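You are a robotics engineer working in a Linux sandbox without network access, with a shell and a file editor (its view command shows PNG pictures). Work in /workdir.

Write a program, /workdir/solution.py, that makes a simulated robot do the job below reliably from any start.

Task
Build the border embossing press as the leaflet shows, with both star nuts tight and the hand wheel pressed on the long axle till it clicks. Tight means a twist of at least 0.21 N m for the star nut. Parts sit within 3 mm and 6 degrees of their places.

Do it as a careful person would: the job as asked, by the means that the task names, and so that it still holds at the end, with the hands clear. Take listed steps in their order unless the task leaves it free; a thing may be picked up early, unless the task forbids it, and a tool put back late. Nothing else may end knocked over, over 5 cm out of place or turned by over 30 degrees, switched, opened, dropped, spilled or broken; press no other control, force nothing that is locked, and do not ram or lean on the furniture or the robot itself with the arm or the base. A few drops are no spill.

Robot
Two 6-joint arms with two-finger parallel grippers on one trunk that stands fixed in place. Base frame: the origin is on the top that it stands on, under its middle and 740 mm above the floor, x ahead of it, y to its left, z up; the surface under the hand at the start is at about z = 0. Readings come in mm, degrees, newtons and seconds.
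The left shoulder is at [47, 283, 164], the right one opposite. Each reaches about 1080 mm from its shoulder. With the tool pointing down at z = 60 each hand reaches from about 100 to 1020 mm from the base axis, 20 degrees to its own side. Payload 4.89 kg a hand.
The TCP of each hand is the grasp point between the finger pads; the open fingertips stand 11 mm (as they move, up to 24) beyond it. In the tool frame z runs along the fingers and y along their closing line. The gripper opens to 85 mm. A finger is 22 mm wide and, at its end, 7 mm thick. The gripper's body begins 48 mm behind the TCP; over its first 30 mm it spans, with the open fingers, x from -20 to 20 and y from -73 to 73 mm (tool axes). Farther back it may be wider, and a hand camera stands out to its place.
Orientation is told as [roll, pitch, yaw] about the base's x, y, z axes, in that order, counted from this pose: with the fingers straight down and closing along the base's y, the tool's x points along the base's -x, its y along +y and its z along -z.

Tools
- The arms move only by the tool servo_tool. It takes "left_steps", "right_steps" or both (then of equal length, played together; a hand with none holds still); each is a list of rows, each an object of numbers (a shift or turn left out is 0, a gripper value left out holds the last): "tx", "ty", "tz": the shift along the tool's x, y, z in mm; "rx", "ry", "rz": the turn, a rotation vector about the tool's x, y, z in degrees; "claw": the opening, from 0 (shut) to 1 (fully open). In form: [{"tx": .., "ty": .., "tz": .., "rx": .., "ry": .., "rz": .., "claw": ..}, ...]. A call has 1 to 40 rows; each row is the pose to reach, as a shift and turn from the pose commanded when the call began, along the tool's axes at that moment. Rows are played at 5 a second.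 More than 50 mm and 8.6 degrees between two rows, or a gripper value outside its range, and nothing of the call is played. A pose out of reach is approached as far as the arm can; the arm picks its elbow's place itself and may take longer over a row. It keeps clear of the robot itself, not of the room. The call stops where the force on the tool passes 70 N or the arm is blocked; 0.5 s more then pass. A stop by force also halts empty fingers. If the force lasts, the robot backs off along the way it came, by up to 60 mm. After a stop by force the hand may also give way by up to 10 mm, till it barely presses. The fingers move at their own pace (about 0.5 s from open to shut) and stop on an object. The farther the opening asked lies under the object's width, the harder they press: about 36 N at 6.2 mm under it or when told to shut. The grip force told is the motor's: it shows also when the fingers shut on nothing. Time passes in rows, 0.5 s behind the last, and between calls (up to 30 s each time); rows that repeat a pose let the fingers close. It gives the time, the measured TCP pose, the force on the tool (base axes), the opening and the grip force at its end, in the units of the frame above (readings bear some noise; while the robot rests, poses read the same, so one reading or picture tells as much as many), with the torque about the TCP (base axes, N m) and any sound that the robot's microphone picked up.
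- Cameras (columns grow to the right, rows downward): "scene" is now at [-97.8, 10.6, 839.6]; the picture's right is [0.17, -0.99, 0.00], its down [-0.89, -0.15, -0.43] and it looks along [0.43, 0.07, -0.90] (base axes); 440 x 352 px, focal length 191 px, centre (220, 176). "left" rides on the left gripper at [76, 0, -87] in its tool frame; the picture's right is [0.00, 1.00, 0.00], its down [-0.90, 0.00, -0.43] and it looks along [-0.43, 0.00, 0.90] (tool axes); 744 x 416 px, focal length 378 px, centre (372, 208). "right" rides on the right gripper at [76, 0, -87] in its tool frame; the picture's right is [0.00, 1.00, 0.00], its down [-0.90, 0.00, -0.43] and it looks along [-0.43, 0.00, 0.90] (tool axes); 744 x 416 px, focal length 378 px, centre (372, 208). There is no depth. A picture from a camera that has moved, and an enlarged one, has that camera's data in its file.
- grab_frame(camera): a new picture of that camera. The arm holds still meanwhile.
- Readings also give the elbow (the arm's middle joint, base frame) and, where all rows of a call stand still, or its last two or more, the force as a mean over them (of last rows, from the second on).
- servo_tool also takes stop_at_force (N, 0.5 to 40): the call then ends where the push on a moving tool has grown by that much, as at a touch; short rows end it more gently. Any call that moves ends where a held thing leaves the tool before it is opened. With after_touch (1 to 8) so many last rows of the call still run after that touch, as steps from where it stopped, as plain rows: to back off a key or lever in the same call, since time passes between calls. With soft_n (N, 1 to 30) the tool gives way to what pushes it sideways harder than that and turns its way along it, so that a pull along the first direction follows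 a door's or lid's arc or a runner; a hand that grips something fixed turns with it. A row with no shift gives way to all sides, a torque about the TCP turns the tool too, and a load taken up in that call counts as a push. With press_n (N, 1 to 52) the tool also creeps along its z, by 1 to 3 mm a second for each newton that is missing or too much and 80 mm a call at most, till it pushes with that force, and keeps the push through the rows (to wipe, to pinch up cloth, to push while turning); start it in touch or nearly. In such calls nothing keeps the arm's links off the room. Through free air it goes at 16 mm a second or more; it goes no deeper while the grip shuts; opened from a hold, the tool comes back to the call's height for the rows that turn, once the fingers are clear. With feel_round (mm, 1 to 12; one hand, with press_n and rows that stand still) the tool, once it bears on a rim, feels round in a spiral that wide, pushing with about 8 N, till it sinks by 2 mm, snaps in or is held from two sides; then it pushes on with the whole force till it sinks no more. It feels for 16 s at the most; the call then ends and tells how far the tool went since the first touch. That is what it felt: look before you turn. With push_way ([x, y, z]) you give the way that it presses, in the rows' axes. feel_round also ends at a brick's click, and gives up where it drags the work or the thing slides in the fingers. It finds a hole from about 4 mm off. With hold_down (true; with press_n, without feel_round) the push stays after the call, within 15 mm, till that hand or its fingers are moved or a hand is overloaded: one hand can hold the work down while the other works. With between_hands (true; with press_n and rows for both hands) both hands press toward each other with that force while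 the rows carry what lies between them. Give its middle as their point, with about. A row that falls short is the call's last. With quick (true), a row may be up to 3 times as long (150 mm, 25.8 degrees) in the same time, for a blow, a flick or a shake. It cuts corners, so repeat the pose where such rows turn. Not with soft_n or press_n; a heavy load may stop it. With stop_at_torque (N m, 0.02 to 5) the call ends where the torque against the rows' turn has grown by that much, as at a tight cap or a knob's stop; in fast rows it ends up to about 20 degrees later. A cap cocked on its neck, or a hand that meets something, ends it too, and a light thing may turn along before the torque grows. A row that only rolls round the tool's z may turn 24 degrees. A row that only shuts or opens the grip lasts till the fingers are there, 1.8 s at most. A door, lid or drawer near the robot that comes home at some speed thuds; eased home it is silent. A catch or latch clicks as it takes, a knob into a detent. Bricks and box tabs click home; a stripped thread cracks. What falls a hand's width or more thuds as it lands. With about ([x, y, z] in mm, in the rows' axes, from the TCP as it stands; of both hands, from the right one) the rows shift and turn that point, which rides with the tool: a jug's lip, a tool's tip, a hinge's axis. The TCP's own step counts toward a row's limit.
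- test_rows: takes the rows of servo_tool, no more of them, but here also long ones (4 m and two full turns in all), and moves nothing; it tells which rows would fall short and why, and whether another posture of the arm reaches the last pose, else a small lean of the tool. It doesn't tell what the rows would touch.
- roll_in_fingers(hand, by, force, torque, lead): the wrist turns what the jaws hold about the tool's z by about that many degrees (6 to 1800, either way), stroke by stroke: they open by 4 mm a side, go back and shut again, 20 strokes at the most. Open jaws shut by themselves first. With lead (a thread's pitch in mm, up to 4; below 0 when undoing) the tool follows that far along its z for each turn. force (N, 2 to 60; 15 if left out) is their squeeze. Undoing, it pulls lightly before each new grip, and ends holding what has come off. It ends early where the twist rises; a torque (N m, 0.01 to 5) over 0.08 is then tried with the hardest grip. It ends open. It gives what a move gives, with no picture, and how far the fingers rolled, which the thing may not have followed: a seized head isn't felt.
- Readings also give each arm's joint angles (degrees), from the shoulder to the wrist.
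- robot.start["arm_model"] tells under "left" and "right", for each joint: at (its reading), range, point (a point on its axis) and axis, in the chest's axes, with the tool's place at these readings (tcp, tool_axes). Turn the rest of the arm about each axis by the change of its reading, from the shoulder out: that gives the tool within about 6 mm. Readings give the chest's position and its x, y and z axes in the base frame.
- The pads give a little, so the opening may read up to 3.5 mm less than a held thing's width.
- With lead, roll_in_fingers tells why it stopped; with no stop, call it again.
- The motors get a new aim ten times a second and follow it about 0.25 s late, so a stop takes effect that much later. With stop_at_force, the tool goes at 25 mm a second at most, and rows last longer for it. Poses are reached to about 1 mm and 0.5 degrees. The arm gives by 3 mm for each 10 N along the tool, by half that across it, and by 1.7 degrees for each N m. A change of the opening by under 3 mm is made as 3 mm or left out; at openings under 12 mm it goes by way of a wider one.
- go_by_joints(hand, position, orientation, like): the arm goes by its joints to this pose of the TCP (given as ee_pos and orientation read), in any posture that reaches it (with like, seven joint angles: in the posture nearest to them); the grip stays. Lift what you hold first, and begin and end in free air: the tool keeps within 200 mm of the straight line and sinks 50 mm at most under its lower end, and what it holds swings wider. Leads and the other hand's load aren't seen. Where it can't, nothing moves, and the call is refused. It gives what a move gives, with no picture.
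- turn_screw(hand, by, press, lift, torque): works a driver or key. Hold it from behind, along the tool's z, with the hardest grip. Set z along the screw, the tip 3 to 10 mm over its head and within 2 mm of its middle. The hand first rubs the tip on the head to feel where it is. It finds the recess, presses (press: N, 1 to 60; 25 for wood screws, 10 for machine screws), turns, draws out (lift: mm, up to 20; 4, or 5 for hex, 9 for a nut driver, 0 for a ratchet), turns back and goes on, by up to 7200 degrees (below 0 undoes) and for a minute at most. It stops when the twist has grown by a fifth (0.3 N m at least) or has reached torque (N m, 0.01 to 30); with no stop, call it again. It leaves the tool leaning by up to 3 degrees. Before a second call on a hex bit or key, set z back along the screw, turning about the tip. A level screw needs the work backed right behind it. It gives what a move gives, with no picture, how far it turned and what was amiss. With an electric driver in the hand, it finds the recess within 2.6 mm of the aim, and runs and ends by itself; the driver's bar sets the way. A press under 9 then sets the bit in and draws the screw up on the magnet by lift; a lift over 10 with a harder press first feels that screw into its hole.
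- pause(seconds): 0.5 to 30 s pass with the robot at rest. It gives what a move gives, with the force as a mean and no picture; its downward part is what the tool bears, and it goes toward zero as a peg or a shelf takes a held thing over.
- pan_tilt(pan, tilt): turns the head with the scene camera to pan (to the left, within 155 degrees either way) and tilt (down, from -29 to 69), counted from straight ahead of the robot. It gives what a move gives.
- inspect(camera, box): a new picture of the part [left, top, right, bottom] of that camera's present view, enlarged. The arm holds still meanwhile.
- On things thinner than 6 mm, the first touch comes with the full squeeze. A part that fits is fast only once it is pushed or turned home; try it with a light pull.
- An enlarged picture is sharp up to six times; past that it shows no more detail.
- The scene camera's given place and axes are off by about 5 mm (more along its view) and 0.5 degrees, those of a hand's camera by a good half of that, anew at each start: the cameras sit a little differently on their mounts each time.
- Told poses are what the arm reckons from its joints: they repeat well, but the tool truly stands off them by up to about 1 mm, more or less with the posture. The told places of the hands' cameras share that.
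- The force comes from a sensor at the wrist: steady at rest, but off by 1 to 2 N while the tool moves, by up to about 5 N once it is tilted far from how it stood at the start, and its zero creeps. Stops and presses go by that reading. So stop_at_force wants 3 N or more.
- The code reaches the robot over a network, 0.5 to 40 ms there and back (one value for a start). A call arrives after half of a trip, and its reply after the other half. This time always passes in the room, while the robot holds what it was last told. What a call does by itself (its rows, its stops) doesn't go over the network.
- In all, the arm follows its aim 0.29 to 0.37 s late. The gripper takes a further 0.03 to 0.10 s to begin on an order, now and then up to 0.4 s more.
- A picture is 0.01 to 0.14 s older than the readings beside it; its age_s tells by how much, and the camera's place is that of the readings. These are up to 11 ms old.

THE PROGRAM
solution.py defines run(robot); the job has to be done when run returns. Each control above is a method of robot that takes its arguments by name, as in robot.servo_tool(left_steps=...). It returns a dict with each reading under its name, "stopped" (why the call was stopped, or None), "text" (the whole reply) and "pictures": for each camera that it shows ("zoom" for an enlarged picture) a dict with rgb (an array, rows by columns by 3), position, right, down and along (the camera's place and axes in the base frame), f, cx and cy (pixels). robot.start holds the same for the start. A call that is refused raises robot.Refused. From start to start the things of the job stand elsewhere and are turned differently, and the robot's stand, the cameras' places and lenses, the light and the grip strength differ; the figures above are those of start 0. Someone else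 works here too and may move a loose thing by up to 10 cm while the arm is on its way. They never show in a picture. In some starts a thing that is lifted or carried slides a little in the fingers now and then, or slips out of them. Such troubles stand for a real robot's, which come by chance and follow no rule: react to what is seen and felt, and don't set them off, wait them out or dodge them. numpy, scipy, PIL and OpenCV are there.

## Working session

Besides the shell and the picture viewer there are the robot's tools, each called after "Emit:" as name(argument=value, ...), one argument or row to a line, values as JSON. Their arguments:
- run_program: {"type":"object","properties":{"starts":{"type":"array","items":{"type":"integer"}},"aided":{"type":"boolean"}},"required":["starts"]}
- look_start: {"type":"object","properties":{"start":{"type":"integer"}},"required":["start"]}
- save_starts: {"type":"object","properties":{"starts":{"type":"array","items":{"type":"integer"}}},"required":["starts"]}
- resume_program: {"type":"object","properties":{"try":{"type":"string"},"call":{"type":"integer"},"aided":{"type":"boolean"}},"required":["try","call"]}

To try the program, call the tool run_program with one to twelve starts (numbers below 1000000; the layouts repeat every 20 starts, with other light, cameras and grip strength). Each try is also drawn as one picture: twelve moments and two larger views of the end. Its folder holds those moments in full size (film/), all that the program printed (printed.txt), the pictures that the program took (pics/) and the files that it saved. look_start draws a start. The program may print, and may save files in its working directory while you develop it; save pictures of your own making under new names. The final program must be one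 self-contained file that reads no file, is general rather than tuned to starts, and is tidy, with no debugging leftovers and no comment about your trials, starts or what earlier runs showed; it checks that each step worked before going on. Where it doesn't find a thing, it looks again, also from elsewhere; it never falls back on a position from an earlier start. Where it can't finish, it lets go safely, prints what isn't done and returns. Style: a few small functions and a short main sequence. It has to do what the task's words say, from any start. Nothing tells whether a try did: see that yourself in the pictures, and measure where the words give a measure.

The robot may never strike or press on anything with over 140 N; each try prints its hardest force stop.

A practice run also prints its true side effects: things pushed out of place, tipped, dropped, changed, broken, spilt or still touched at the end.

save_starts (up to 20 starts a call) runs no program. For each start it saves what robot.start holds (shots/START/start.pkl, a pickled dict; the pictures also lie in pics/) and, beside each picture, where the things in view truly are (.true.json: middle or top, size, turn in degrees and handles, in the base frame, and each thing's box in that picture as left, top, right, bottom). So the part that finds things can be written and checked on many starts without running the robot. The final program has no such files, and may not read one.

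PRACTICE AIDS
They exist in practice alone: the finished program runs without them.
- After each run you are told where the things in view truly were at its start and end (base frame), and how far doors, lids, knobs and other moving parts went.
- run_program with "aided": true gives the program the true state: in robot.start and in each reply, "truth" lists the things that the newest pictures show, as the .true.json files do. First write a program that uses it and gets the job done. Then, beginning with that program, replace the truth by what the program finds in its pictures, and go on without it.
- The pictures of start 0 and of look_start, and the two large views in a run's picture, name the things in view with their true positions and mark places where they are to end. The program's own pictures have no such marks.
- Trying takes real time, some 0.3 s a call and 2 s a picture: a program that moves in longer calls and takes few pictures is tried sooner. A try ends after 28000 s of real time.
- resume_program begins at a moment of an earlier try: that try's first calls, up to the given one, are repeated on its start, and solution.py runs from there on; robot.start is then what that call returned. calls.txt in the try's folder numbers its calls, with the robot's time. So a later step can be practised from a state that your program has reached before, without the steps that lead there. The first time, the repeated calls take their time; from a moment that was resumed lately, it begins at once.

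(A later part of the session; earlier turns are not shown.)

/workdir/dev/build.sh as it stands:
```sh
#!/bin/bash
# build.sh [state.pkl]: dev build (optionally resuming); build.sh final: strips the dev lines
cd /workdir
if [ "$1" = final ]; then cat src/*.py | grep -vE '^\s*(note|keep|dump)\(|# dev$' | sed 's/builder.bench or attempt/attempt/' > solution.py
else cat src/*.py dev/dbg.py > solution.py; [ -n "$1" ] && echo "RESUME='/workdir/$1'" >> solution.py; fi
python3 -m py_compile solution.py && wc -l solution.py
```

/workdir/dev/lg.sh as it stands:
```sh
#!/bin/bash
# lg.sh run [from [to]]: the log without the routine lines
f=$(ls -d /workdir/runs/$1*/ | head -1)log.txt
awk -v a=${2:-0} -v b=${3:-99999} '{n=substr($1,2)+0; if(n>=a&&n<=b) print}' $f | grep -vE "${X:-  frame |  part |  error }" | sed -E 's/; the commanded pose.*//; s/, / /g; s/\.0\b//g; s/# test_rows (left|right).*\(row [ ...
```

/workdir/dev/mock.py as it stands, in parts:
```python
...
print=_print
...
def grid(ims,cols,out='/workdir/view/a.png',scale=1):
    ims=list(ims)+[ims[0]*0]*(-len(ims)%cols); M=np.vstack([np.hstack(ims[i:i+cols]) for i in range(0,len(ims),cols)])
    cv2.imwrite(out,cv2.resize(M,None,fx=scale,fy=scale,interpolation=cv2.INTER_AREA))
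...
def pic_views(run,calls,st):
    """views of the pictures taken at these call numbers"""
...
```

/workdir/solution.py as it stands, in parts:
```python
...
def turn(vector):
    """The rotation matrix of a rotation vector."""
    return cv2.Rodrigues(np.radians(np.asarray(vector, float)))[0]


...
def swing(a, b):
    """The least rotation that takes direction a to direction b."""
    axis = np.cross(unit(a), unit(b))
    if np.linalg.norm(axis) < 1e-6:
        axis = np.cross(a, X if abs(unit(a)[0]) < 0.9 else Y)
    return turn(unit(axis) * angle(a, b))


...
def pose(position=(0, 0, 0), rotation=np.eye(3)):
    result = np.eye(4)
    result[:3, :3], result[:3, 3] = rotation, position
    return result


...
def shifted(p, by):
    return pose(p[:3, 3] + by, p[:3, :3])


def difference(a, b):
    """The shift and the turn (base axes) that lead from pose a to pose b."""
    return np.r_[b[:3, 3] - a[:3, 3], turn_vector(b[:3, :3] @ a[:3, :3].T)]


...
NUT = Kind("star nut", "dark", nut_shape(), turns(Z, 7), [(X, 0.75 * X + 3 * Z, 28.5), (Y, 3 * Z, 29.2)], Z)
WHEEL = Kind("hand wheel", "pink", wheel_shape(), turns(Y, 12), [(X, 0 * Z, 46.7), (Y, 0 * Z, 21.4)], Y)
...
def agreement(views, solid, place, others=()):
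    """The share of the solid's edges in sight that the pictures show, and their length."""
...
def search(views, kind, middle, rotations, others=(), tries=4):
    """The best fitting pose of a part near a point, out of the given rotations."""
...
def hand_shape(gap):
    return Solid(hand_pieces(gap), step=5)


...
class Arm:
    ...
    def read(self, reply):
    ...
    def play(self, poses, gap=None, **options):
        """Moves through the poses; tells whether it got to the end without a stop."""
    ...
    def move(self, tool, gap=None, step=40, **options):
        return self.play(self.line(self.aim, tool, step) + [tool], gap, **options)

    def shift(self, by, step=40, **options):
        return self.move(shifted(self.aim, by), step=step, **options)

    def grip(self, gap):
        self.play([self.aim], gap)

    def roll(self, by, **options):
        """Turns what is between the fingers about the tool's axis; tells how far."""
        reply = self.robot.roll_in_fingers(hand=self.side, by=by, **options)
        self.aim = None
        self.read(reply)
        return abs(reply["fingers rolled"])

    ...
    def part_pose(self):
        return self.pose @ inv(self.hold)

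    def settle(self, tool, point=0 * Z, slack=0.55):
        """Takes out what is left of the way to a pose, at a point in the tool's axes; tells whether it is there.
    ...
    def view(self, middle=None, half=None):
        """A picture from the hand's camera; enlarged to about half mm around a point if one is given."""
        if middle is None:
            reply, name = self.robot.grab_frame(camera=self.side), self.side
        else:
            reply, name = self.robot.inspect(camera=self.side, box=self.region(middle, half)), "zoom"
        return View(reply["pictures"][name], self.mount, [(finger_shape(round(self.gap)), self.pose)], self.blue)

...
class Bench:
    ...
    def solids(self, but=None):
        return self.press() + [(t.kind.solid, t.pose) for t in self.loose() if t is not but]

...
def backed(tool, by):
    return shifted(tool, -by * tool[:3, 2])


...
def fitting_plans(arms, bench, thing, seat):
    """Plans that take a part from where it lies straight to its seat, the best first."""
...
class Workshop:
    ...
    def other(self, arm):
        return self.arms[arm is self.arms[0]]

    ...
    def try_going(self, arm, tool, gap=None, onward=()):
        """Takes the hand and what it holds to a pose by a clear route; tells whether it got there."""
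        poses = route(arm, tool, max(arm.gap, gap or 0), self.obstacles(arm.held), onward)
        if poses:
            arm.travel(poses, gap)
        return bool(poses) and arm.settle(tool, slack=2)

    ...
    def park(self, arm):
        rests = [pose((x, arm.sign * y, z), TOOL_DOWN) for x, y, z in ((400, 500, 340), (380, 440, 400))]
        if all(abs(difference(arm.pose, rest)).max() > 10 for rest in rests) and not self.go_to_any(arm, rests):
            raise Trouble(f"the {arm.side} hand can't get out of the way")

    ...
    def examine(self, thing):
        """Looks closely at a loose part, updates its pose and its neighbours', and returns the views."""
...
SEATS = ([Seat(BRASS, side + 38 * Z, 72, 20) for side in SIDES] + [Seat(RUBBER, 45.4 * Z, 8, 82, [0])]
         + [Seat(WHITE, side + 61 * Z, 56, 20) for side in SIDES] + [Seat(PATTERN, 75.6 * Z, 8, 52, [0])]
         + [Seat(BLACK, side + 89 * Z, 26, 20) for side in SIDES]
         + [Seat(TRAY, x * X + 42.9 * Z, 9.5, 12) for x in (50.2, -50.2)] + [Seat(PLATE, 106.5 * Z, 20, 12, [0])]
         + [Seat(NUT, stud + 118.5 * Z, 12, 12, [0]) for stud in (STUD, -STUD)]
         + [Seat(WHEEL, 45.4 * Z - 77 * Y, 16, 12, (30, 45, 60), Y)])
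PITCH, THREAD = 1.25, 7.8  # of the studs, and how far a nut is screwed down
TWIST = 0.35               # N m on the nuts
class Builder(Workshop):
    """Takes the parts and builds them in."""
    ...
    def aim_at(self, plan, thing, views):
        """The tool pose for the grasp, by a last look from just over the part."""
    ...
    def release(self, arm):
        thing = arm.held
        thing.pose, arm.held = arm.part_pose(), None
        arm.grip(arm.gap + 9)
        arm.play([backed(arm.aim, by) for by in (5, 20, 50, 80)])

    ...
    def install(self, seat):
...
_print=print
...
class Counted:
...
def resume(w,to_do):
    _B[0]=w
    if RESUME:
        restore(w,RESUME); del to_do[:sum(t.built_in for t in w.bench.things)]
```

View /workdir/view/a.png

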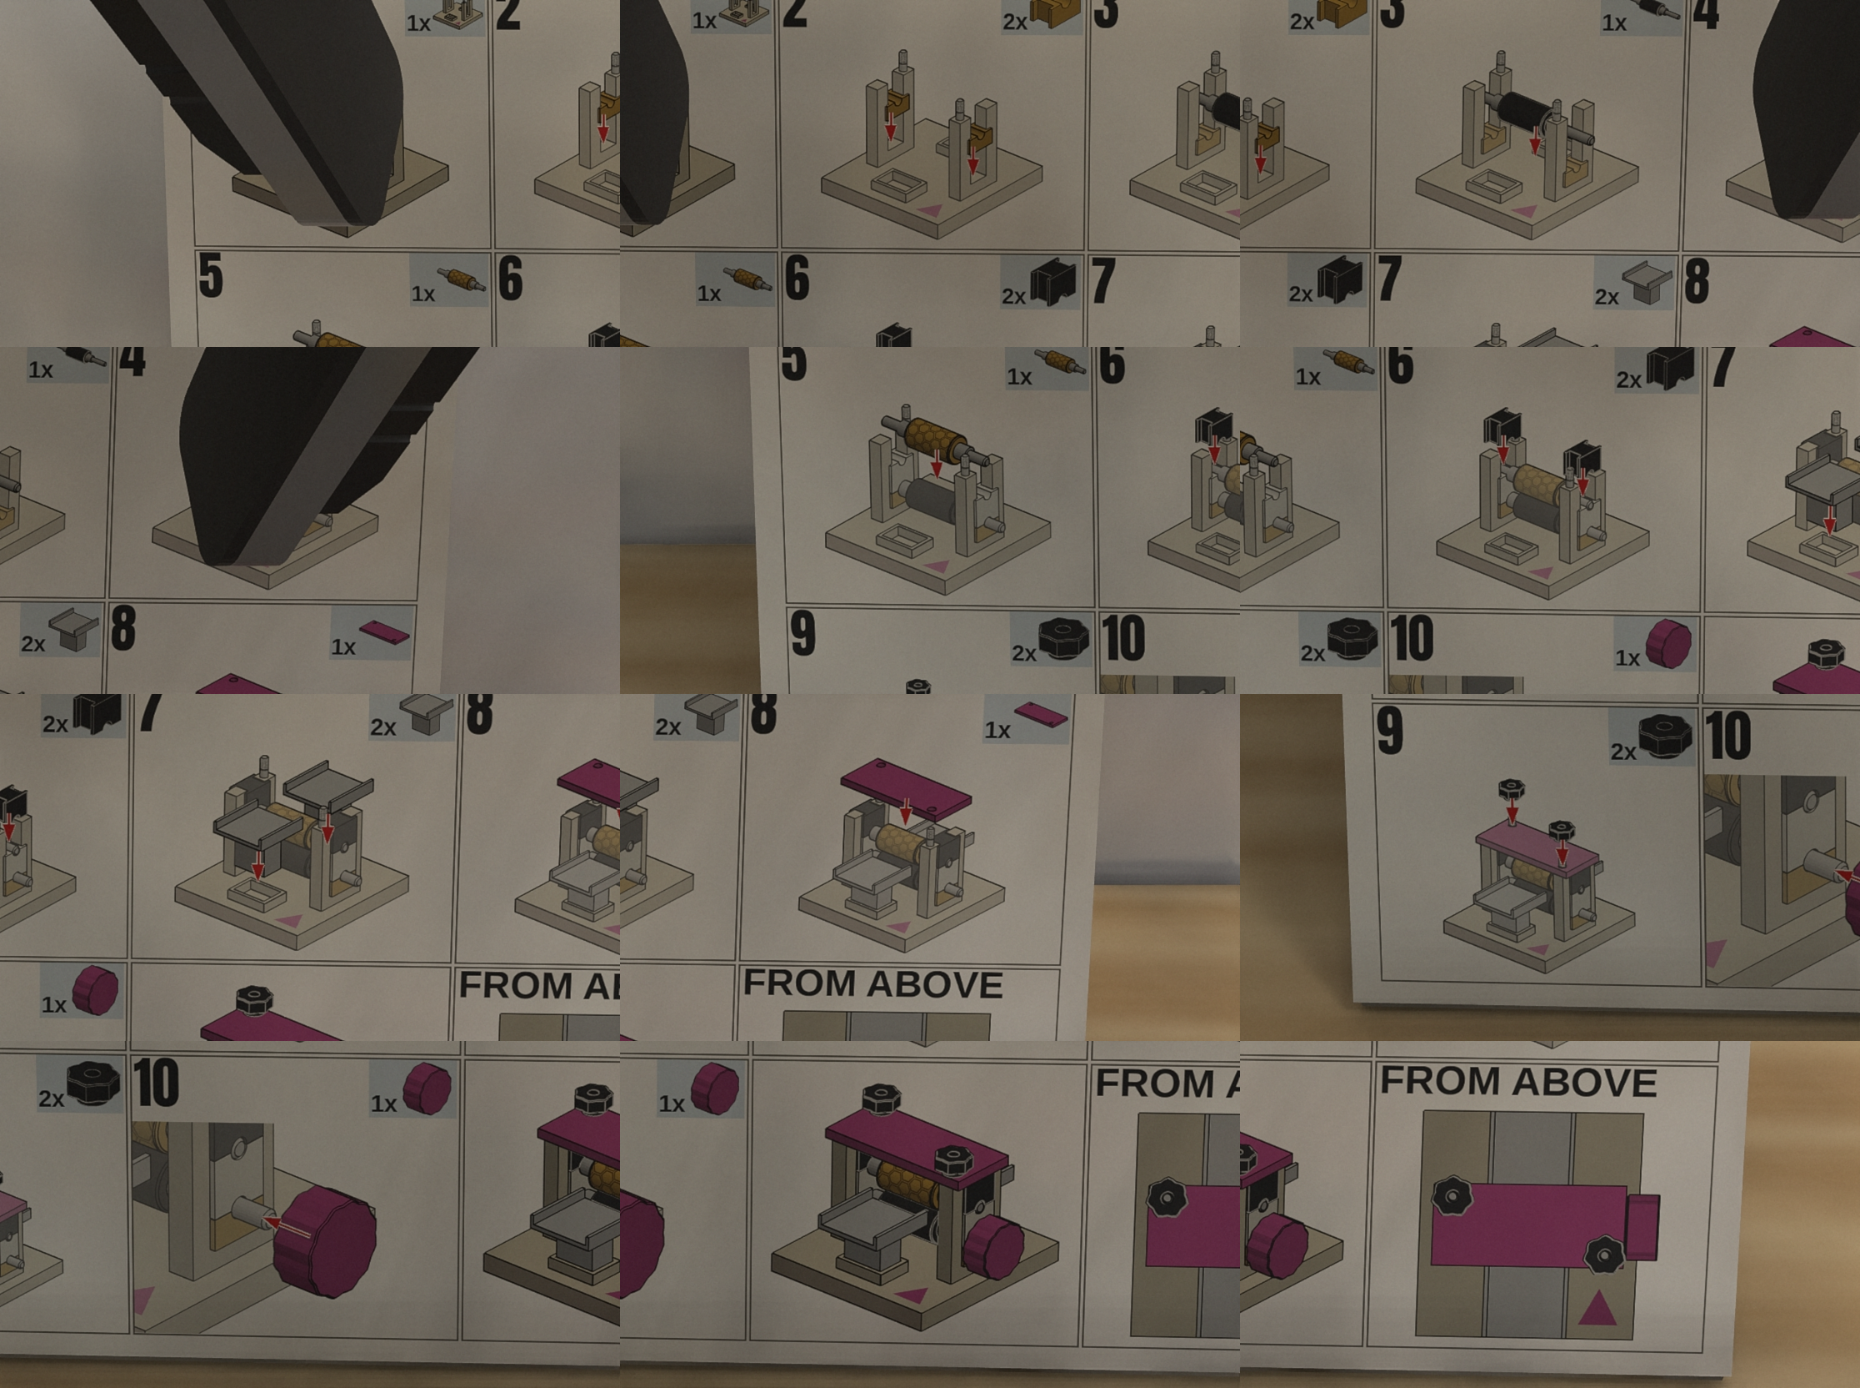

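```bash
cd /workdir && grep "SAVED 1[234]" runs/025_start32/log.txt; dev/lg.sh 025_start32 505 610 | cut -c1-170; dev/build.sh runs/025_start32/state_14.pkl && cat >> solution.py <<'E'
def run(robot):
    robot=Counted(robot); b=Builder(robot); resume(b,list(SEATS))
    def tq(arm):
        r=robot.pause(seconds=0.5); arm.read(r); return np.array(r[arm.side+'_ft_torque'])
    for t in [t for t in b.bench.things if t.kind is NUT]:
        t.built_in=False
        views=b.examine(t)
        seat=[s for s in SEATS if s.kind is NUT][0]
        plan=next(fitting_plans(b.arms,b.bench,t,seat)); arm=plan.arm
        b.park(b.other(arm)); b.try_going(arm,backed(plan.tool,50),plan.opening)
        tool=b.aim_at(plan,t,views); arm.move(tool,step=5,stop_at_force=10); arm.settle(tool); arm.grip(26); arm.grip(0)
        t0=tq(arm); p0=arm.pose.copy(); base=arm.aim.copy(); out=[]
        for a in list(range(1,9)):
            arm.play([base@pose(rotation=turn(a*Z))]*2); q=tq(arm)-t0; out.append((round(difference(p0,arm.pose)[5],1),round(float(q[2]),2)))
            if abs(q[2])>0.3: break
        _print('tighten',arm.gap,out); out=[]
        for a in (0,-1,-2,-3,-4,-5,-6,-8,-10,-13,-16,-20):
            arm.play([base@pose(rotation=turn(a*Z))]*2); q=tq(arm)-t0; out.append((round(difference(p0,arm.pose)[5],1),round(float(q[2]),2)))
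        _print('loosen',out)
        arm.grip(45); arm.shift(80*Z); t.built_in=True
    t=[t for t in b.bench.things if t.kind is WHEEL][0]; t.built_in=False
    views=b.examine(t); plan=next(fitting_plans(b.arms,b.bench,t,SEATS[-1])); arm=plan.arm
    b.park(b.other(arm)); b.try_going(arm,backed(plan.tool,50),plan.opening)
    tool=b.aim_at(plan,t,views); arm.move(tool,step=5,stop_at_force=10); arm.grip(44); arm.grip(0); tq(arm); f0=arm.force; p0=arm.pose.copy(); out=[]
    for k in range(5):
        arm.shift(-1*Y); tq(arm); out.append((difference(p0,arm.pose)[1].round(1),(arm.force-f0)[1].round(1)))
    _print('pull',[(float(a),float(c)) for a,c in out],arm.sounds)
E
```

```text
[512] SAVED 12 real 1674 cpu 246
[552] SAVED 13 real 1817 cpu 252
[598] SAVED 14 real 1859 cpu 258
[505]   # roll_in_fingers fingers rolled: 720 / strokes: 6
[505] rolled 6 [-0.9 0.1 1.2 -0.6 0.1 0.6] None
[507]   # roll_in_fingers fingers rolled: 27 / strokes: 2 / stopped: the twist at the wrist rose to the torque asked for
[507] rolled 6.5 [-0.6 0.3 0.1 -0.2 0.1 25.3] the twist at the wrist rose to the torque asked for
[512] check star nut [0.5 0.4 -0.7 0.1 -0.2 -0] True
[512] SAVED 12 real 1674 cpu 246
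[520] examined hand wheel 1 0 0
[520] examined star nut 2 0.86 [0.3 -0.6 -0.8]
[523] hover right 28.5 [0.8 0 19.6] [2 -1 -2] 44.5 [0.1 0.3 0.3 -0.5 -0.3 -0] [0.81 126.3]
[525] down [-0.7 -0.1 0.2 0.2 0.2 -0.3] [0.8 0.5 0.2] None
[527] shut 26.5 [0.9 0.7 -0.2]
[540] in None [0 -0.3 -0.7 -0.2 0.2 -5.1] [0.8 0 0.8]
[541]   # roll_in_fingers fingers rolled: 720 / strokes: 6
[541] rolled 2 [0 0.9 4.1 -0.6 1.3 0.5] None
[543]   # roll_in_fingers fingers rolled: 720 / strokes: 6
[543] rolled 4 [-0.1 1.1 1.7 -1 0.1 0.9] None
[545]   # roll_in_fingers fingers rolled: 720 / strokes: 6
[545] rolled 6 [-0.2 1 1.5 -0.5 -0.6 -0.1] None
[547]   # roll_in_fingers fingers rolled: 7 / strokes: 2 / stopped: the twist at the wrist rose to the torque asked for
[547] rolled 6.5 [-0.5 0.3 0.2 0.1 -0 -21.1] the twist at the wrist rose to the torque asked for
[552] check star nut [-0.2 -0.4 -0.5 -0.2 0.1 0] True
[552] SAVED 13 real 1817 cpu 252
[560] examined hand wheel 2 0.89 [0.8 -0.3 -1.1]
[563] hover right 46.7 [0 -6.1 10.5] [21 26 -90] 62.7 [-0 0 0.4 0.1 -0 -0.1] [0.7 171.63]
[565] down [-0.7 -0.1 0.5 -0.3 0 -0.2] [-0.5 0.8 -0.1] None
[567] shut 46.8 [-0.2 1.2 0.6]
[582] in None [-0.2 -1.3 -0.5 0.2 2.2 -0.2] [-1.1 -1.7 -0.4]
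[586] press [-0.9 -6.4 -0.5] 
[587] press [-1.6 -13.3 -0.3] 
[588] press [-0.5 -16.9 -0.4] 
[589]   # servo_tool heard: snap
[589] press [-2.6 -23 0.5] snap
[598] check hand wheel [0 -0.5 -0.4 -0 0 -0.3] True
[598] SAVED 14 real 1859 cpu 258
[602] PRINT The press is built.
1786 solution.py
```

Emit:
resume_program(
  try="runs/025_start32",
  call=598,
)

```text
start 32: the program crashed; ended at 1352 s after 67 calls; force stops 0; side effects: none; picture: runs/026_start32/film.png
truly, at the start (base frame, mm): brass block middle [340.0, 185.0, 17.0], turned -93.0 degrees; brass block middle [554.0, -285.0, 16.0], turned 136.0 degrees; white block middle [332.0, 393.0, 24.0], turned 117.0 degrees; white block middle [248.0, -122.0, 24.0], turned -67.0 degrees; black block middle [263.0, 280.0, 22.0], turned 39.0 degrees; black block middle [285.0, -204.0, 22.0], turned 151.0 degrees; rubber roller middle [490.0, 256.0, 24.0], turned 180.0 degrees; pattern roller middle [420.0, 265.0, 24.0], turned -180.0 degrees; top plate middle [490.0, -175.0, 21.0], turned -90.0 degrees; feed tray middle [460.0, -338.0, 34.0], turned -74.0 degrees; feed tray middle [412.0, 429.0, 34.0], turned -90.0 degrees; hand wheel middle [301.0, -294.0, 32.0], turned -141.0 degrees; star nut middle [373.0, -153.0, 17.0], turned -135.0 degrees; star nut middle [363.0, -327.0, 17.0], turned -105.0 degrees; press leaflet middle [678.0, 13.0, 133.0], turned -90.0 degrees; press frame middle [405.0, 50.0, 70.0], turned -90.0 degrees
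truly, at the end (base frame, mm): brass block middle [405.0, 104.0, 47.0], turned -90.0 degrees; white block middle [405.0, -3.0, 70.0], turned 90.0 degrees; black block middle [405.0, -3.0, 98.0], turned 90.0 degrees; rubber roller middle [405.0, 43.0, 55.0], turned 0.0 degrees; pattern roller middle [405.0, 50.0, 85.0], turned 0.0 degrees; top plate middle [405.0, 51.0, 116.0], turned -90.0 degrees; feed tray middle [355.0, 51.0, 52.0], turned -90.0 degrees; feed tray middle [455.0, 51.0, 52.0], turned -90.0 degrees; hand wheel middle [405.0, -26.0, 55.0], turned 1.0 degrees; star nut middle [425.0, 104.0, 128.0], turned -123.0 degrees; star nut middle [385.0, -2.0, 128.0], turned -85.0 degrees; press frame middle [405.0, 51.0, 70.0], turned -90.0 degrees; blue project board middle [385.0, 50.0, 9.0], turned -90.0 degrees; press leaflet middle [678.0, 13.0, 133.0], turned -90.0 degrees; napkin middle [431.0, 611.0, 27.0], its own corners [[329.0, 717.0, 45.0], [367.0, 580.0, 0.0], [522.0, 515.0, 8.0], [581.0, 596.0, 15.0]], 23% lying open
tighten 27.7 [(np.float64(-0.7), 0.08), (np.float64(-1.8), 0.23), (np.float64(-2.9), 0.0), (np.float64(-3.7), 0.04), (np.float64(-4.9), 0.24), (np.float64(-6.0), 0.2), (np.float64(-7.1), 0.05), (np.float64(-8.1), 0.06)]
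loosen [(np.float64(-0.4), -0.24), (np.float64(0.5), -0.2), (np.float64(1.9), -0.35), (np.float64(2.7), -0.23), (np.float64(3.7), -0.16), (np.float64(5.1), -0.14), (np.float64(5.9), -0.28), (np.float64(7.7), -0.27), (np.float64(10.0), -0.23), (np.float64(12.8), -0.17), (np.float64(16.0), -0.24), (np.float64(20.0), -0.15)]
Traceback (most recent call last):
  File "solution.py", line 1795, in run
    plan=next(fitting_plans(b.arms,b.bench,t,seat)); arm=plan.arm
StopIteration
```

```bash
cd /workdir && cat > dev/x_nut.py <<'E'
def run(robot):
    robot=Counted(robot); b=Builder(robot); resume(b,list(SEATS))
    def tq(arm,n=1):
        out=[]
        for i in range(n):
            r=robot.pause(seconds=0.5); arm.read(r); out.append(r[arm.side+'_ft_torque'][2])
        return np.array(out)
    t=[t for t in b.bench.things if t.kind is NUT][0]
    t.built_in=False
    views=b.examine(t)
    seat=[s for s in SEATS if s.kind is NUT][0]
    plan=next(fitting_plans(b.arms,b.bench,t,seat)); arm=plan.arm
    b.park(b.other(arm)); b.try_going(arm,backed(plan.tool,50),plan.opening)
    tool=b.aim_at(plan,t,views); arm.move(tool,step=5,stop_at_force=10); arm.settle(tool)
    free=tq(arm,4); _print('free',free,arm.force)
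    arm.grip(26); arm.grip(0); _print('gripped',tq(arm,6),arm.force,arm.gap)
    p0=arm.pose.copy(); base=arm.aim.copy()
    for a in range(3,61,3):
        arm.play([base@pose(rotation=turn(a*Z))]); q=tq(arm,6)-free.mean()
        _print(a,difference(p0,arm.pose)[5].round(1),q.round(2),q.mean().round(2),arm.force,arm.gap,arm.sounds)
        if abs(q.mean())>0.42: break
    arm.grip(45); arm.shift(80*Z)
E
dev/build.sh runs/025_start32/state_14.pkl && cat dev/x_nut.py >> solution.py
```

```text
1786 solution.py
```

Emit:
resume_program(
  try="runs/025_start32",
  call=598,
)

```text
start 32: the program ran to its end; ended at 1450 s after 168 calls; force stops 0; side effects: none; picture: runs/027_start32/film.png
truly, at the start (base frame, mm): brass block middle [340.0, 185.0, 17.0], turned -93.0 degrees; brass block middle [554.0, -285.0, 16.0], turned 136.0 degrees; white block middle [332.0, 393.0, 24.0], turned 117.0 degrees; white block middle [248.0, -122.0, 24.0], turned -67.0 degrees; black block middle [263.0, 280.0, 22.0], turned 39.0 degrees; black block middle [285.0, -204.0, 22.0], turned 151.0 degrees; rubber roller middle [490.0, 256.0, 24.0], turned 180.0 degrees; pattern roller middle [420.0, 265.0, 24.0], turned -180.0 degrees; top plate middle [490.0, -175.0, 21.0], turned -90.0 degrees; feed tray middle [460.0, -338.0, 34.0], turned -74.0 degrees; feed tray middle [412.0, 429.0, 34.0], turned -90.0 degrees; hand wheel middle [301.0, -294.0, 32.0], turned -141.0 degrees; star nut middle [373.0, -153.0, 17.0], turned -135.0 degrees; star nut middle [363.0, -327.0, 17.0], turned -105.0 degrees; press leaflet middle [678.0, 13.0, 133.0], turned -90.0 degrees; press frame middle [405.0, 50.0, 70.0], turned -90.0 degrees
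truly, at the end (base frame, mm): brass block middle [405.0, 104.0, 47.0], turned -90.0 degrees; brass block middle [405.0, -3.0, 47.0], turned -90.0 degrees; white block middle [404.0, -3.0, 70.0], turned 90.0 degrees; white block middle [404.0, 104.0, 70.0], turned -90.0 degrees; black block middle [405.0, 104.0, 98.0], turned 89.0 degrees; black block middle [405.0, -3.0, 98.0], turned 90.0 degrees; rubber roller middle [405.0, 43.0, 55.0], turned 0.0 degrees; pattern roller middle [404.0, 50.0, 85.0], turned 0.0 degrees; top plate middle [405.0, 51.0, 116.0], turned -90.0 degrees; feed tray middle [355.0, 51.0, 52.0], turned -90.0 degrees; feed tray middle [455.0, 51.0, 52.0], turned -90.0 degrees; hand wheel middle [404.0, -26.0, 55.0], turned 1.0 degrees; star nut middle [425.0, 103.0, 128.0], turned -149.0 degrees; star nut middle [384.0, -2.0, 128.0], turned -85.0 degrees; press frame middle [405.0, 50.0, 70.0], turned -90.0 degrees; blue project board middle [385.0, 50.0, 9.0], turned -90.0 degrees
free [0.01 0.01 0.01 0.01] [-0.2 -0.1  0.3]
gripped [0.14 0.13 0.16 0.27 0.21 0.06] [-1.3 -0.9  0.5] 27.3
3 -2.8 [0.38 0.13 0.32 0.19 0.07 0.25] 0.22 [-0.3 -0.5 -0.3] 27.3 
6 -6.6 [0.19 0.16 0.08 0.12 0.14 0.12] 0.14 [-1.3 -0.1 -0.4] 27.3 
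9 -9.4 [0.22 0.27 0.14 0.23 0.19 0.25] 0.22 [ 0.9 -0.2 -0.1] 27.3 
12 -12.7 [0.15 0.21 0.26 0.08 0.04 0.08] 0.14 [-0.4 -1.  -3.7] 27.7 
15 -15.4 [0.24 0.08 0.04 0.23 0.15 0.02] 0.13 [-0.4 -0.6 -6.4] 27.7 
18 -18.7 [ 0.13  0.11  0.19  0.    0.19 -0.01] 0.1 [-0.6 -1.1 -6.3] 27.7 
21 -21.6 [ 0.23  0.19 -0.06  0.09  0.13 -0.08] 0.08 [ 0.9 -0.5 -9.6] 27.7 
24 -24.7 [ 0.1   0.1   0.18 -0.02 -0.12  0.07] 0.05 [ 0.9  0.2 -8.1] 27.7 
27 -27.9 [ 0.08  0.01  0.09 -0.04 -0.21 -0.2 ] -0.05 [ -0.8  -1.  -10.5] 27.7 
30 -30.6 [ 0.17  0.06 -0.13 -0.2  -0.03 -0.03] -0.03 [  0.3  -0.1 -11.8] 27.7 
33 -33.8 [ 0.03  0.02 -0.15 -0.25 -0.21 -0.1 ] -0.11 [ -0.2   0.2 -10.5] 27.3 
36 -36.6 [-0.19 -0.16 -0.19 -0.16 -0.24 -0.28] -0.2 [ -0.3  -1.7 -10.9] 26.9 
39 -39.4 [ 0.03  0.01 -0.04 -0.08 -0.03  0.04] -0.01 [  2.3  -1.1 -12.3] 26.5 
42 -42.1 [0.29 0.23 0.13 0.1  0.09 0.12] 0.16 [  2.3  -2.7 -13.4] 26.9 
45 -45.3 [0.3  0.26 0.22 0.23 0.22 0.2 ] 0.24 [ 1.9 -1.7 -9.2] 26.9 
48 -48.5 [0.35 0.19 0.16 0.19 0.18 0.16] 0.2 [ 1.6 -0.9 -9.4] 27.3 
51 -51.7 [0.32 0.25 0.18 0.19 0.18 0.15] 0.21 [ 4.5 -1.2 -5.9] 27.7 
54 -54.6 [0.31 0.26 0.22 0.14 0.17 0.12] 0.2 [-0.8 -0.9 -3.3] 27.7 
57 -57.7 [0.36 0.2  0.16 0.2  0.15 0.09] 0.19 [ 1.3 -0.9 -1.6] 27.7 
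60 -60.8 [0.31 0.15 0.06 0.09 0.07 0.05] 0.12 [-0.6  0.1 -0.9] 28.1
```

```bash
cd /workdir && cat > dev/x_nut2.py <<'E'
def screw_down(self,arm,goal):
    upright = pose(goal[:3, 3], swing(arm.pose[:3, 2], -Z) @ arm.pose[:3, :3])
    upright = shifted(upright, arm.hold[2, 3] * Z + (1, 1, 0) * (arm.part_pose() - goal)[:3, 3])
    done=0; thing=arm.held
    for by in (720,720,540):
        done+=arm.roll(by,force=15,torque=TWIST,lead=PITCH)/360; arm.move(shifted(upright,max(0,THREAD-PITCH*done)*Z),stop_at_force=15)
    def yaw():
        views=[one.view(goal[:3,3],35) for one in (arm,self.other(arm))]; views[1].hand.append((hand_shape(round(arm.gap)),arm.pose))
        others=self.bench.solids(thing)
        p=search(views,NUT,goal[:3,3],[turn(a*Z) for a in range(0,51,4)],others)
        return round(np.degrees(np.arctan2(p[1,0],p[0,0]))%(360/7),1),round(p[2,3],1),round(agreement(views,NUT.solid,p,others)[0],2)
    _print(yaw())
    for T,by in [(0.05,45)]*5+[(T,90) for T in (0.1,0.15,0.2,0.25,0.3,0.35,0.35,0.35,0.45,0.45,0.6,0.6,0.8,1.0)]:
        r=robot_[0].roll_in_fingers(hand=arm.side,by=by,force=15,torque=T,lead=PITCH); arm.aim=None; arm.read(r)
        arm.move(upright,stop_at_force=15)
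        _print(T,r['fingers rolled'],r.get('strokes'),(r['stopped'] or '')[:60],r.get('heard'),*[float(v) for v in yaw()])
    self.release(arm)
Builder.screw_down=screw_down
robot_=[None]
def run(robot):
    robot_[0]=robot=Counted(robot); b=Builder(robot); resume(b,list(SEATS)); b.install(SEATS[12])
E
dev/build.sh runs/025_start32/state_12.pkl && cat dev/x_nut2.py >> solution.py
```

```text
1786 solution.py
```

Emit:
resume_program(
  try="runs/025_start32",
  call=512,
)

```text
start 32: the program ran to its end; ended at 1453 s after 117 calls; force stops 0; side effects: none; picture: runs/028_start32/film.png
truly, at the start (base frame, mm): brass block middle [340.0, 185.0, 17.0], turned -93.0 degrees; brass block middle [554.0, -285.0, 16.0], turned 136.0 degrees; white block middle [332.0, 393.0, 24.0], turned 117.0 degrees; white block middle [248.0, -122.0, 24.0], turned -67.0 degrees; black block middle [263.0, 280.0, 22.0], turned 39.0 degrees; black block middle [285.0, -204.0, 22.0], turned 151.0 degrees; rubber roller middle [490.0, 256.0, 24.0], turned 180.0 degrees; pattern roller middle [420.0, 265.0, 24.0], turned -180.0 degrees; top plate middle [490.0, -175.0, 21.0], turned -90.0 degrees; feed tray middle [460.0, -338.0, 34.0], turned -74.0 degrees; feed tray middle [412.0, 429.0, 34.0], turned -90.0 degrees; hand wheel middle [301.0, -294.0, 32.0], turned -141.0 degrees; star nut middle [373.0, -153.0, 17.0], turned -135.0 degrees; star nut middle [363.0, -327.0, 17.0], turned -105.0 degrees; press leaflet middle [678.0, 13.0, 133.0], turned -90.0 degrees; press frame middle [405.0, 50.0, 70.0], turned -90.0 degrees
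truly, at the end (base frame, mm): brass block middle [405.0, -4.0, 47.0], turned -90.0 degrees; white block middle [404.0, -4.0, 70.0], turned 90.0 degrees; black block middle [404.0, -4.0, 98.0], turned 90.0 degrees; rubber roller middle [404.0, 40.0, 55.0], turned 0.0 degrees; pattern roller middle [404.0, 49.0, 85.0], turned 0.0 degrees; top plate middle [405.0, 50.0, 116.0], turned -90.0 degrees; feed tray middle [354.0, 50.0, 52.0], turned -90.0 degrees; feed tray middle [455.0, 50.0, 52.0], turned -90.0 degrees; hand wheel middle [301.0, -294.0, 32.0], turned -167.0 degrees; star nut middle [425.0, 103.0, 128.0], turned -136.0 degrees; star nut middle [384.0, -3.0, 128.0], turned -104.0 degrees; press frame middle [405.0, 50.0, 70.0], turned -90.0 degrees; blue project board middle [385.0, 50.0, 9.0], turned -90.0 degrees; press leaflet middle [678.0, 13.0, 133.0], turned -90.0 degrees
(np.float64(1.6), np.float64(128.2), np.float64(0.83))
0.05 45.0 2  None 8.9 127.9 0.75
0.05 45.0 1  None 14.4 127.9 0.81
0.05 45.0 1  None 19.8 127.8 0.78
0.05 24.0 2 the twist at the wrist rose to the torque asked for None 28.8 127.5 0.78
0.05 0.0 2 the twist at the wrist rose to the torque asked for None 26.1 127.6 0.76
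0.1 0.0 2 the twist at the wrist rose to the torque asked for None 23.7 127.6 0.75
0.15 0.0 2 the twist at the wrist rose to the torque asked for None 17.8 127.5 0.76
0.2 0.0 2 the twist at the wrist rose to the torque asked for None 14.8 127.5 0.77
0.25 7.0 2 the twist at the wrist rose to the torque asked for None 9.3 127.5 0.75
0.3 0.0 2 the twist at the wrist rose to the torque asked for None 12.1 127.6 0.76
0.35 7.0 2 the twist at the wrist rose to the torque asked for None 4.2 127.6 0.71
0.35 0.0 2 the twist at the wrist rose to the torque asked for None 49.6 127.5 0.7
0.35 0.0 2 the twist at the wrist rose to the torque asked for None 44.7 127.5 0.73
0.45 0.0 2 the twist at the wrist rose to the torque asked for None 39.1 127.6 0.75
0.45 0.0 2 the twist at the wrist rose to the torque asked for None 38.7 127.5 0.74
0.6 90.0 3  None 37.2 127.5 0.79
0.6 6.0 2 the twist at the wrist rose to the torque asked for None 36.9 127.5 0.77
0.8 90.0 2  None 36.4 127.5 0.78
1.0 90.0 2  None 35.6 127.5 0.77
```

```bash
cd /workdir && grep -h "\] in " runs/024*/log.txt runs/025*/log.txt | grep -v "in None" | wc -l; for r in runs/024*/ runs/025*/; do grep -H -B1 "\] in [0-9]" $r/log.txt | grep "\] in" | sed -E 's/, / /g; s/runs.//; s/.log.txt//' ; done | cut -c1-130; n=$(grep "PRINT Hitch" runs/025_start36/log.txt | head -1 | sed -E 's/\[([0-9]+)\].*/\1/'); X='  frame ' dev/lg.sh 025_start36 $((n-50)) $((n+30)) | cut -c1-150
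```

```text
39
024_start23/:[597] in 0 [-1.7 -1.1 0.1 -1.1 -1.4 -1.6] [-0.8 -1.8 -1.2]
024_start25/:[128] in 0 [-0.4 0.7 -0.5 -0.0 -0.5 -0.0] [-0.7 1.0 4.9]
024_start25/:[167] in 0 [1.2 0.1 -0.8 -0.4 0.3 -0.0] [-1.1 0.1 0.9]
024_start25/:[238] in 0 [-0.7 0.2 -0.4 -0.2 0.0 0.5] [0.0 -1.1 5.2]
024_start27/:[264] in 0 [-0.1 0.8 3.2 -0.0 -1.5 -0.1] [-1.5 -1.8 0.9]
024_start27/:[266] in 1.5 [-0.3 0.4 -0.3 -0.1 -1.5 -0.1] [0.0 -1.4 1.8]
024_start27/:[304] in 0 [1.4 -1.0 -0.8 -0.6 0.5 -0.3] [-1.7 0.8 2.3]
024_start27/:[379] in 0 [-0.3 0.1 0.0 0.2 -1.2 0.4] [1.4 0.6 0.1]
024_start35/:[283] in 0 [-0.3 -0.0 3.3 0.8 -0.1 -0.8] [0.2 1.1 2.1]
024_start35/:[285] in 1.5 [0.1 0.2 3.2 0.9 0.0 -0.8] [-0.1 0.8 1.9]
024_start35/:[287] in 2.5 [0.1 0.3 3.2 1.1 0.2 -0.7] [0.3 0.2 2.2]
024_start35/:[289] in 3.5 [-0.0 0.3 3.2 1.1 0.2 -0.7] [-0.5 0.4 1.9]
025_start28/:[468] in 0 [0.3 -0.2 -0.2 1.5 0.0 -0.7] [0.2 0.3 -0.2]
025_start29/:[272] in 0 [-0.5 0.5 -0.9 0.1 0.1 0.2] [0.1 1.2 5.4]
025_start29/:[311] in 0 [0.9 -1.1 -0.7 0.8 0.9 -0.0] [-0.8 1.0 2.1]
025_start29/:[383] in 0 [0.1 0.8 -0.6 -0.2 0.3 -0.5] [0.3 -0.4 4.9]
025_start29/:[459] in 0 [0.2 -0.8 -0.2 1.1 -0.1 0.7] [-0.7 0.8 0.9]
025_start30/:[177] in 0 [-0.1 -1.0 -0.5 -0.5 -0.2 1.1] [-0.2 0.8 -0.6]
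025_start30/:[258] in 0 [-0.1 -0.4 -0.7 -0.1 -0.2 -0.5] [-1.4 0.5 5.5]
025_start30/:[370] in 0 [0.0 0.2 -0.6 0.0 0.3 0.6] [-1.0 0.0 5.8]
025_start30/:[644] in 0 [1.3 -0.7 -1.0 -0.9 4.2 0.2] [-0.1 -2.0 1.8]
025_start31/:[370] in 0 [0.0 0.6 -0.6 -0.1 0.4 -0.5] [0.6 -3.1 2.8]
025_start32/:[219] in 0 [0.0 -0.2 -0.6 0.6 0.7 1.2] [0.2 -0.1 4.2]
025_start34/:[414] in 0 [0.3 -0.7 -0.1 0.8 -0.1 0.3] [-0.2 1.2 0.9]
025_start36/:[245] in 0 [0.2 0.0 3.4 0.4 -0.7 0.6] [-0.2 1.0 1.1]
025_start36/:[247] in 1.5 [0.5 0.4 3.4 0.4 -0.7 0.6] [-0.4 0.5 1.2]
025_start36/:[249] in 2.5 [0.5 0.5 3.4 0.4 -0.7 0.5] [-0.2 0.5 1.5]
025_start36/:[251] in 3.5 [0.6 0.5 3.4 0.4 -0.7 0.5] [-0.7 0.0 1.7]
025_start36/:[266] in 0 [0.1 0.2 2.9 0.3 -0.4 -0.0] [0.6 0.6 0.8]
025_start36/:[268] in 1.5 [0.5 0.8 2.9 0.3 -0.4 -0.0] [0.1 0.5 1.5]
025_start36/:[270] in 2.5 [0.5 0.9 2.9 0.3 -0.4 -0.0] [-0.3 0.3 1.1]
025_start36/:[272] in 3.5 [0.6 0.9 2.8 0.5 -0.4 0.1] [0.0 0.4 1.6]
025_start36/:[314] in 0 [0.2 -0.1 -0.3 -0.2 0.4 0.7] [0.0 0.1 0.9]
025_start36/:[495] in 0 [-0.1 -0.9 -0.2 0.7 -0.3 0.1] [-0.6 0.8 0.0]
025_start37/:[180] in 0 [1.2 -0.9 -1.3 2.1 -0.9 0.3] [-1.0 1.3 2.9]
025_start37/:[270] in 0 [-0.5 -0.4 -0.9 0.4 -0.2 -0.3] [-0.5 -0.4 5.2]
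025_start37/:[512] in 0 [-1.2 0.4 -0.0 -0.1 -1.6 0.4] [-0.3 0.5 0.7]
025_start42/:[497] in 0 [0.1 0.5 -0.2 0.8 -0.3 0.2] [1.0 -0.3 0.2]
025_start42/:[623] in 0 [2.2 -0.2 0.1 0.0 1.0 0.8] [-1.7 0.8 -1.4]
[224] down [0.2 -0 0.2 0.1 0 0.4] [0.1 0.5 -0.2] None
[226] shut 20.8 [0.1 0.1 -0.5]
[234]   part [0.1 -0.3 0.9 -0.1 0.3 0.1] [[0.81 172.64] [0.84 147.26]]
[235]   error [0.9 -0.5 -20.7 0.1 -0.4 -0.2] [0.1 -0.5 0.5 -0 0 -0.2]
[238]   part [-0.4 -0.1 -0.2 -0.1 -0.1 0.2] [[0.86 165.79] [0.82 144.71]]
[239]   error [0.5 -0.4 0.6 0.1 0.1 -0.4] [-0.5 -0.5 -0.4 0.1 0.1 0.1]
[240] in None [-0.7 0.8 3.6 -0.1 -0.1 -0] [-0.6 0.6 0.8]
[243]   part [0.3 -0 -0.1 -0 -0.4 0.1] [[0.9 69.49] [0.86 95.6]]
[244]   # servo_tool the right tool went since the first touch: [0.1 -0.9 0] / stopped in row 2 (right hand): it sank and bears again or is held from 
[245] in 0 [0.2 0 3.4 0.4 -0.7 0.6] [-0.2 1 1.1]
[247] in 1.5 [0.5 0.4 3.4 0.4 -0.7 0.6] [-0.4 0.5 1.2]
[249] in 2.5 [0.5 0.5 3.4 0.4 -0.7 0.5] [-0.2 0.5 1.5]
[251] in 3.5 [0.6 0.5 3.4 0.4 -0.7 0.5] [-0.7 0 1.7]
[255]   part [-0 -0.1 -0.1 0.1 0 -0.1] [[0.89 177.53] [0.85 151.5]]
[257]   error [0.2 -0.1 -19.7 -0.5 0.6 -0.5] [0.2 -0.1 0.3 0.1 0.2 0]
[260]   part [-0.1 0.2 0.3 0 0.2 0.1] [[0.85 168.6] [0.8 142.81]]
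[260]   error [0.2 -0.3 0 0.1 -0 -0.1] [0.2 -0.3 0 0.1 -0 -0.1]
[261] in None [0.6 0.6 4 0 0 0.1] [0.3 0.9 2]
[264]   part [0.1 0 -0.8 0.1 -0.2 -0] [[0.87 68.82] [0.81 97.21]]
[265]   # servo_tool the right tool went since the first touch: [-0.5 -0.6 0] / stopped in row 2 (right hand): it sank and bears again or is held from
[266] in 0 [0.1 0.2 2.9 0.3 -0.4 -0] [0.6 0.6 0.8]
[268] in 1.5 [0.5 0.8 2.9 0.3 -0.4 -0] [0.1 0.5 1.5]
[270] in 2.5 [0.5 0.9 2.9 0.3 -0.4 -0] [-0.3 0.3 1.1]
[272] in 3.5 [0.6 0.9 2.8 0.5 -0.4 0.1] [0 0.4 1.6]
[273] PRINT Hitch: the white block doesn't go into its place.
[276] set down [1.9 0.5 -0.7 0.4 -0.6 0.3] [0.6 0.3 1.1]
[286] examined star nut 1 0 0
[286] examined white block 2 0.95 [-0 0.2 0]
[289] hover right 21 [0 0 19.3] [-0 0 30] 37 [-0.1 0 0.2 0 0.1 0] [0.97 227.44]
[291] down [0.5 0.4 -0 0.5 -0.2 0] [-0.4 0.5 0.2] None
[293] shut 20.8 [0 0.1 0.2]
[301]   part [-0.2 -0.1 0.6 0.1 0 -0.1] [[0.81 177.7] [0.81 148.23]]
```

```bash
cd /workdir && grep -E "check (rubber|brass|white)" runs/025_start36/log.txt runs/024_start35/log.txt runs/024_start27/log.txt | cut -c10-140;  X='  frame ' dev/lg.sh 025_start36 300 320 | cut -c1-150; python3 - <<'E'
import cv2,numpy as np,glob
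exec(open('/workdir/dev/mock.py').read())
ps=pic_views('025_start36',(242,243,263,264),None)
print(len(ps))
grid([cv2.resize(p['rgb'][::-1,::-1,::-1],None,fx=1.25,fy=1.25,interpolation=cv2.INTER_CUBIC) for p in ps],2)
E
```

```text
start36/log.txt:[107] check brass block [0.4, 0.1, -0.6, 0.0, 0.0, -0.1] True
start36/log.txt:[141] check brass block [0.4, 0.3, -0.7, -0.1, -0.2, -0.0] True
start36/log.txt:[176] check rubber roller [0.1, -0.5, -0.9, -0.7, -0.0, -0.2] True
start36/log.txt:[211] check white block [-0.3, -0.6, -0.6, 0.1, 0.0, 0.1] True
start36/log.txt:[318] check white block [0.3, -0.1, -0.6, -0.1, 0.6, 0.3] True
start35/log.txt:[123] check brass block [0.5, -0.3, -0.4, 0.0, -0.3, -0.1] True
start35/log.txt:[180] check brass block [0.5, 0.3, -0.8, -0.0, -0.1, 0.2] True
start35/log.txt:[214] check rubber roller [0.8, -0.3, -0.9, -0.7, -0.0, 0.1] True
start35/log.txt:[248] check white block [0.5, -0.3, -0.6, -0.2, -0.2, 0.3] True
start35/log.txt:[304] check white block [0.1, 0.2, -0.6, -0.0, 0.1, 0.1] True
start27/log.txt:[104] check brass block [0.5, -0.6, -0.8, 0.0, -0.0, 0.1] True
start27/log.txt:[140] check brass block [0.1, 0.0, -0.8, 0.1, -0.3, -0.0] True
start27/log.txt:[173] check rubber roller [1.1, -0.2, -0.3, -0.7, 0.0, -0.1] True
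start27/log.txt:[215] check white block [0.4, -0.2, -0.7, 0.0, 0.2, 0.0] True
start27/log.txt:[270] check white block [-0.1, 0.4, -0.8, -0.0, -0.3, 0.0] True
[301]   part [-0.2 -0.1 0.6 0.1 0 -0.1] [[0.81 177.7] [0.81 148.23]]
[304]   error [0.4 -0.4 -21.5 -0.3 0.3 -0.1] [0.5 -0.1 -0.4 0.3 -0.1 -0.1]
[307]   part [-0.1 0.2 -0.1 0.1 0.2 0.1] [[0.78 168.68] [0.82 147.18]]
[308]   error [0.6 -0.4 -0.4 0.2 -0.3 -0.2] [-0.2 -0.6 -0.4 0.2 -0.3 -0.2]
[309] in None [0.5 1.2 3.8 -0.1 0.3 0.2] [0.1 0.2 1.7]
[312]   part [-0.1 -0.5 -0.4 0.1 -0.4 0.1] [[0.88 65.66] [0.84 94.24]]
[313]   # servo_tool the right tool went since the first touch: [0 -0.6 -3.7] / stopped in row 2 (right hand): it sank and bears again or is held from
[314] in 0 [0.2 -0.1 -0.3 -0.2 0.4 0.7] [0 0.1 0.9]
[318]   part [0.3 -0.1 -0.6 -0.1 0.6 0.3] [[0.9 161.05] [0.85 164.09]]
[318] check white block [0.3 -0.1 -0.6 -0.1 0.6 0.3] True
[318] SAVED 5 real 1288 cpu 200
4
```

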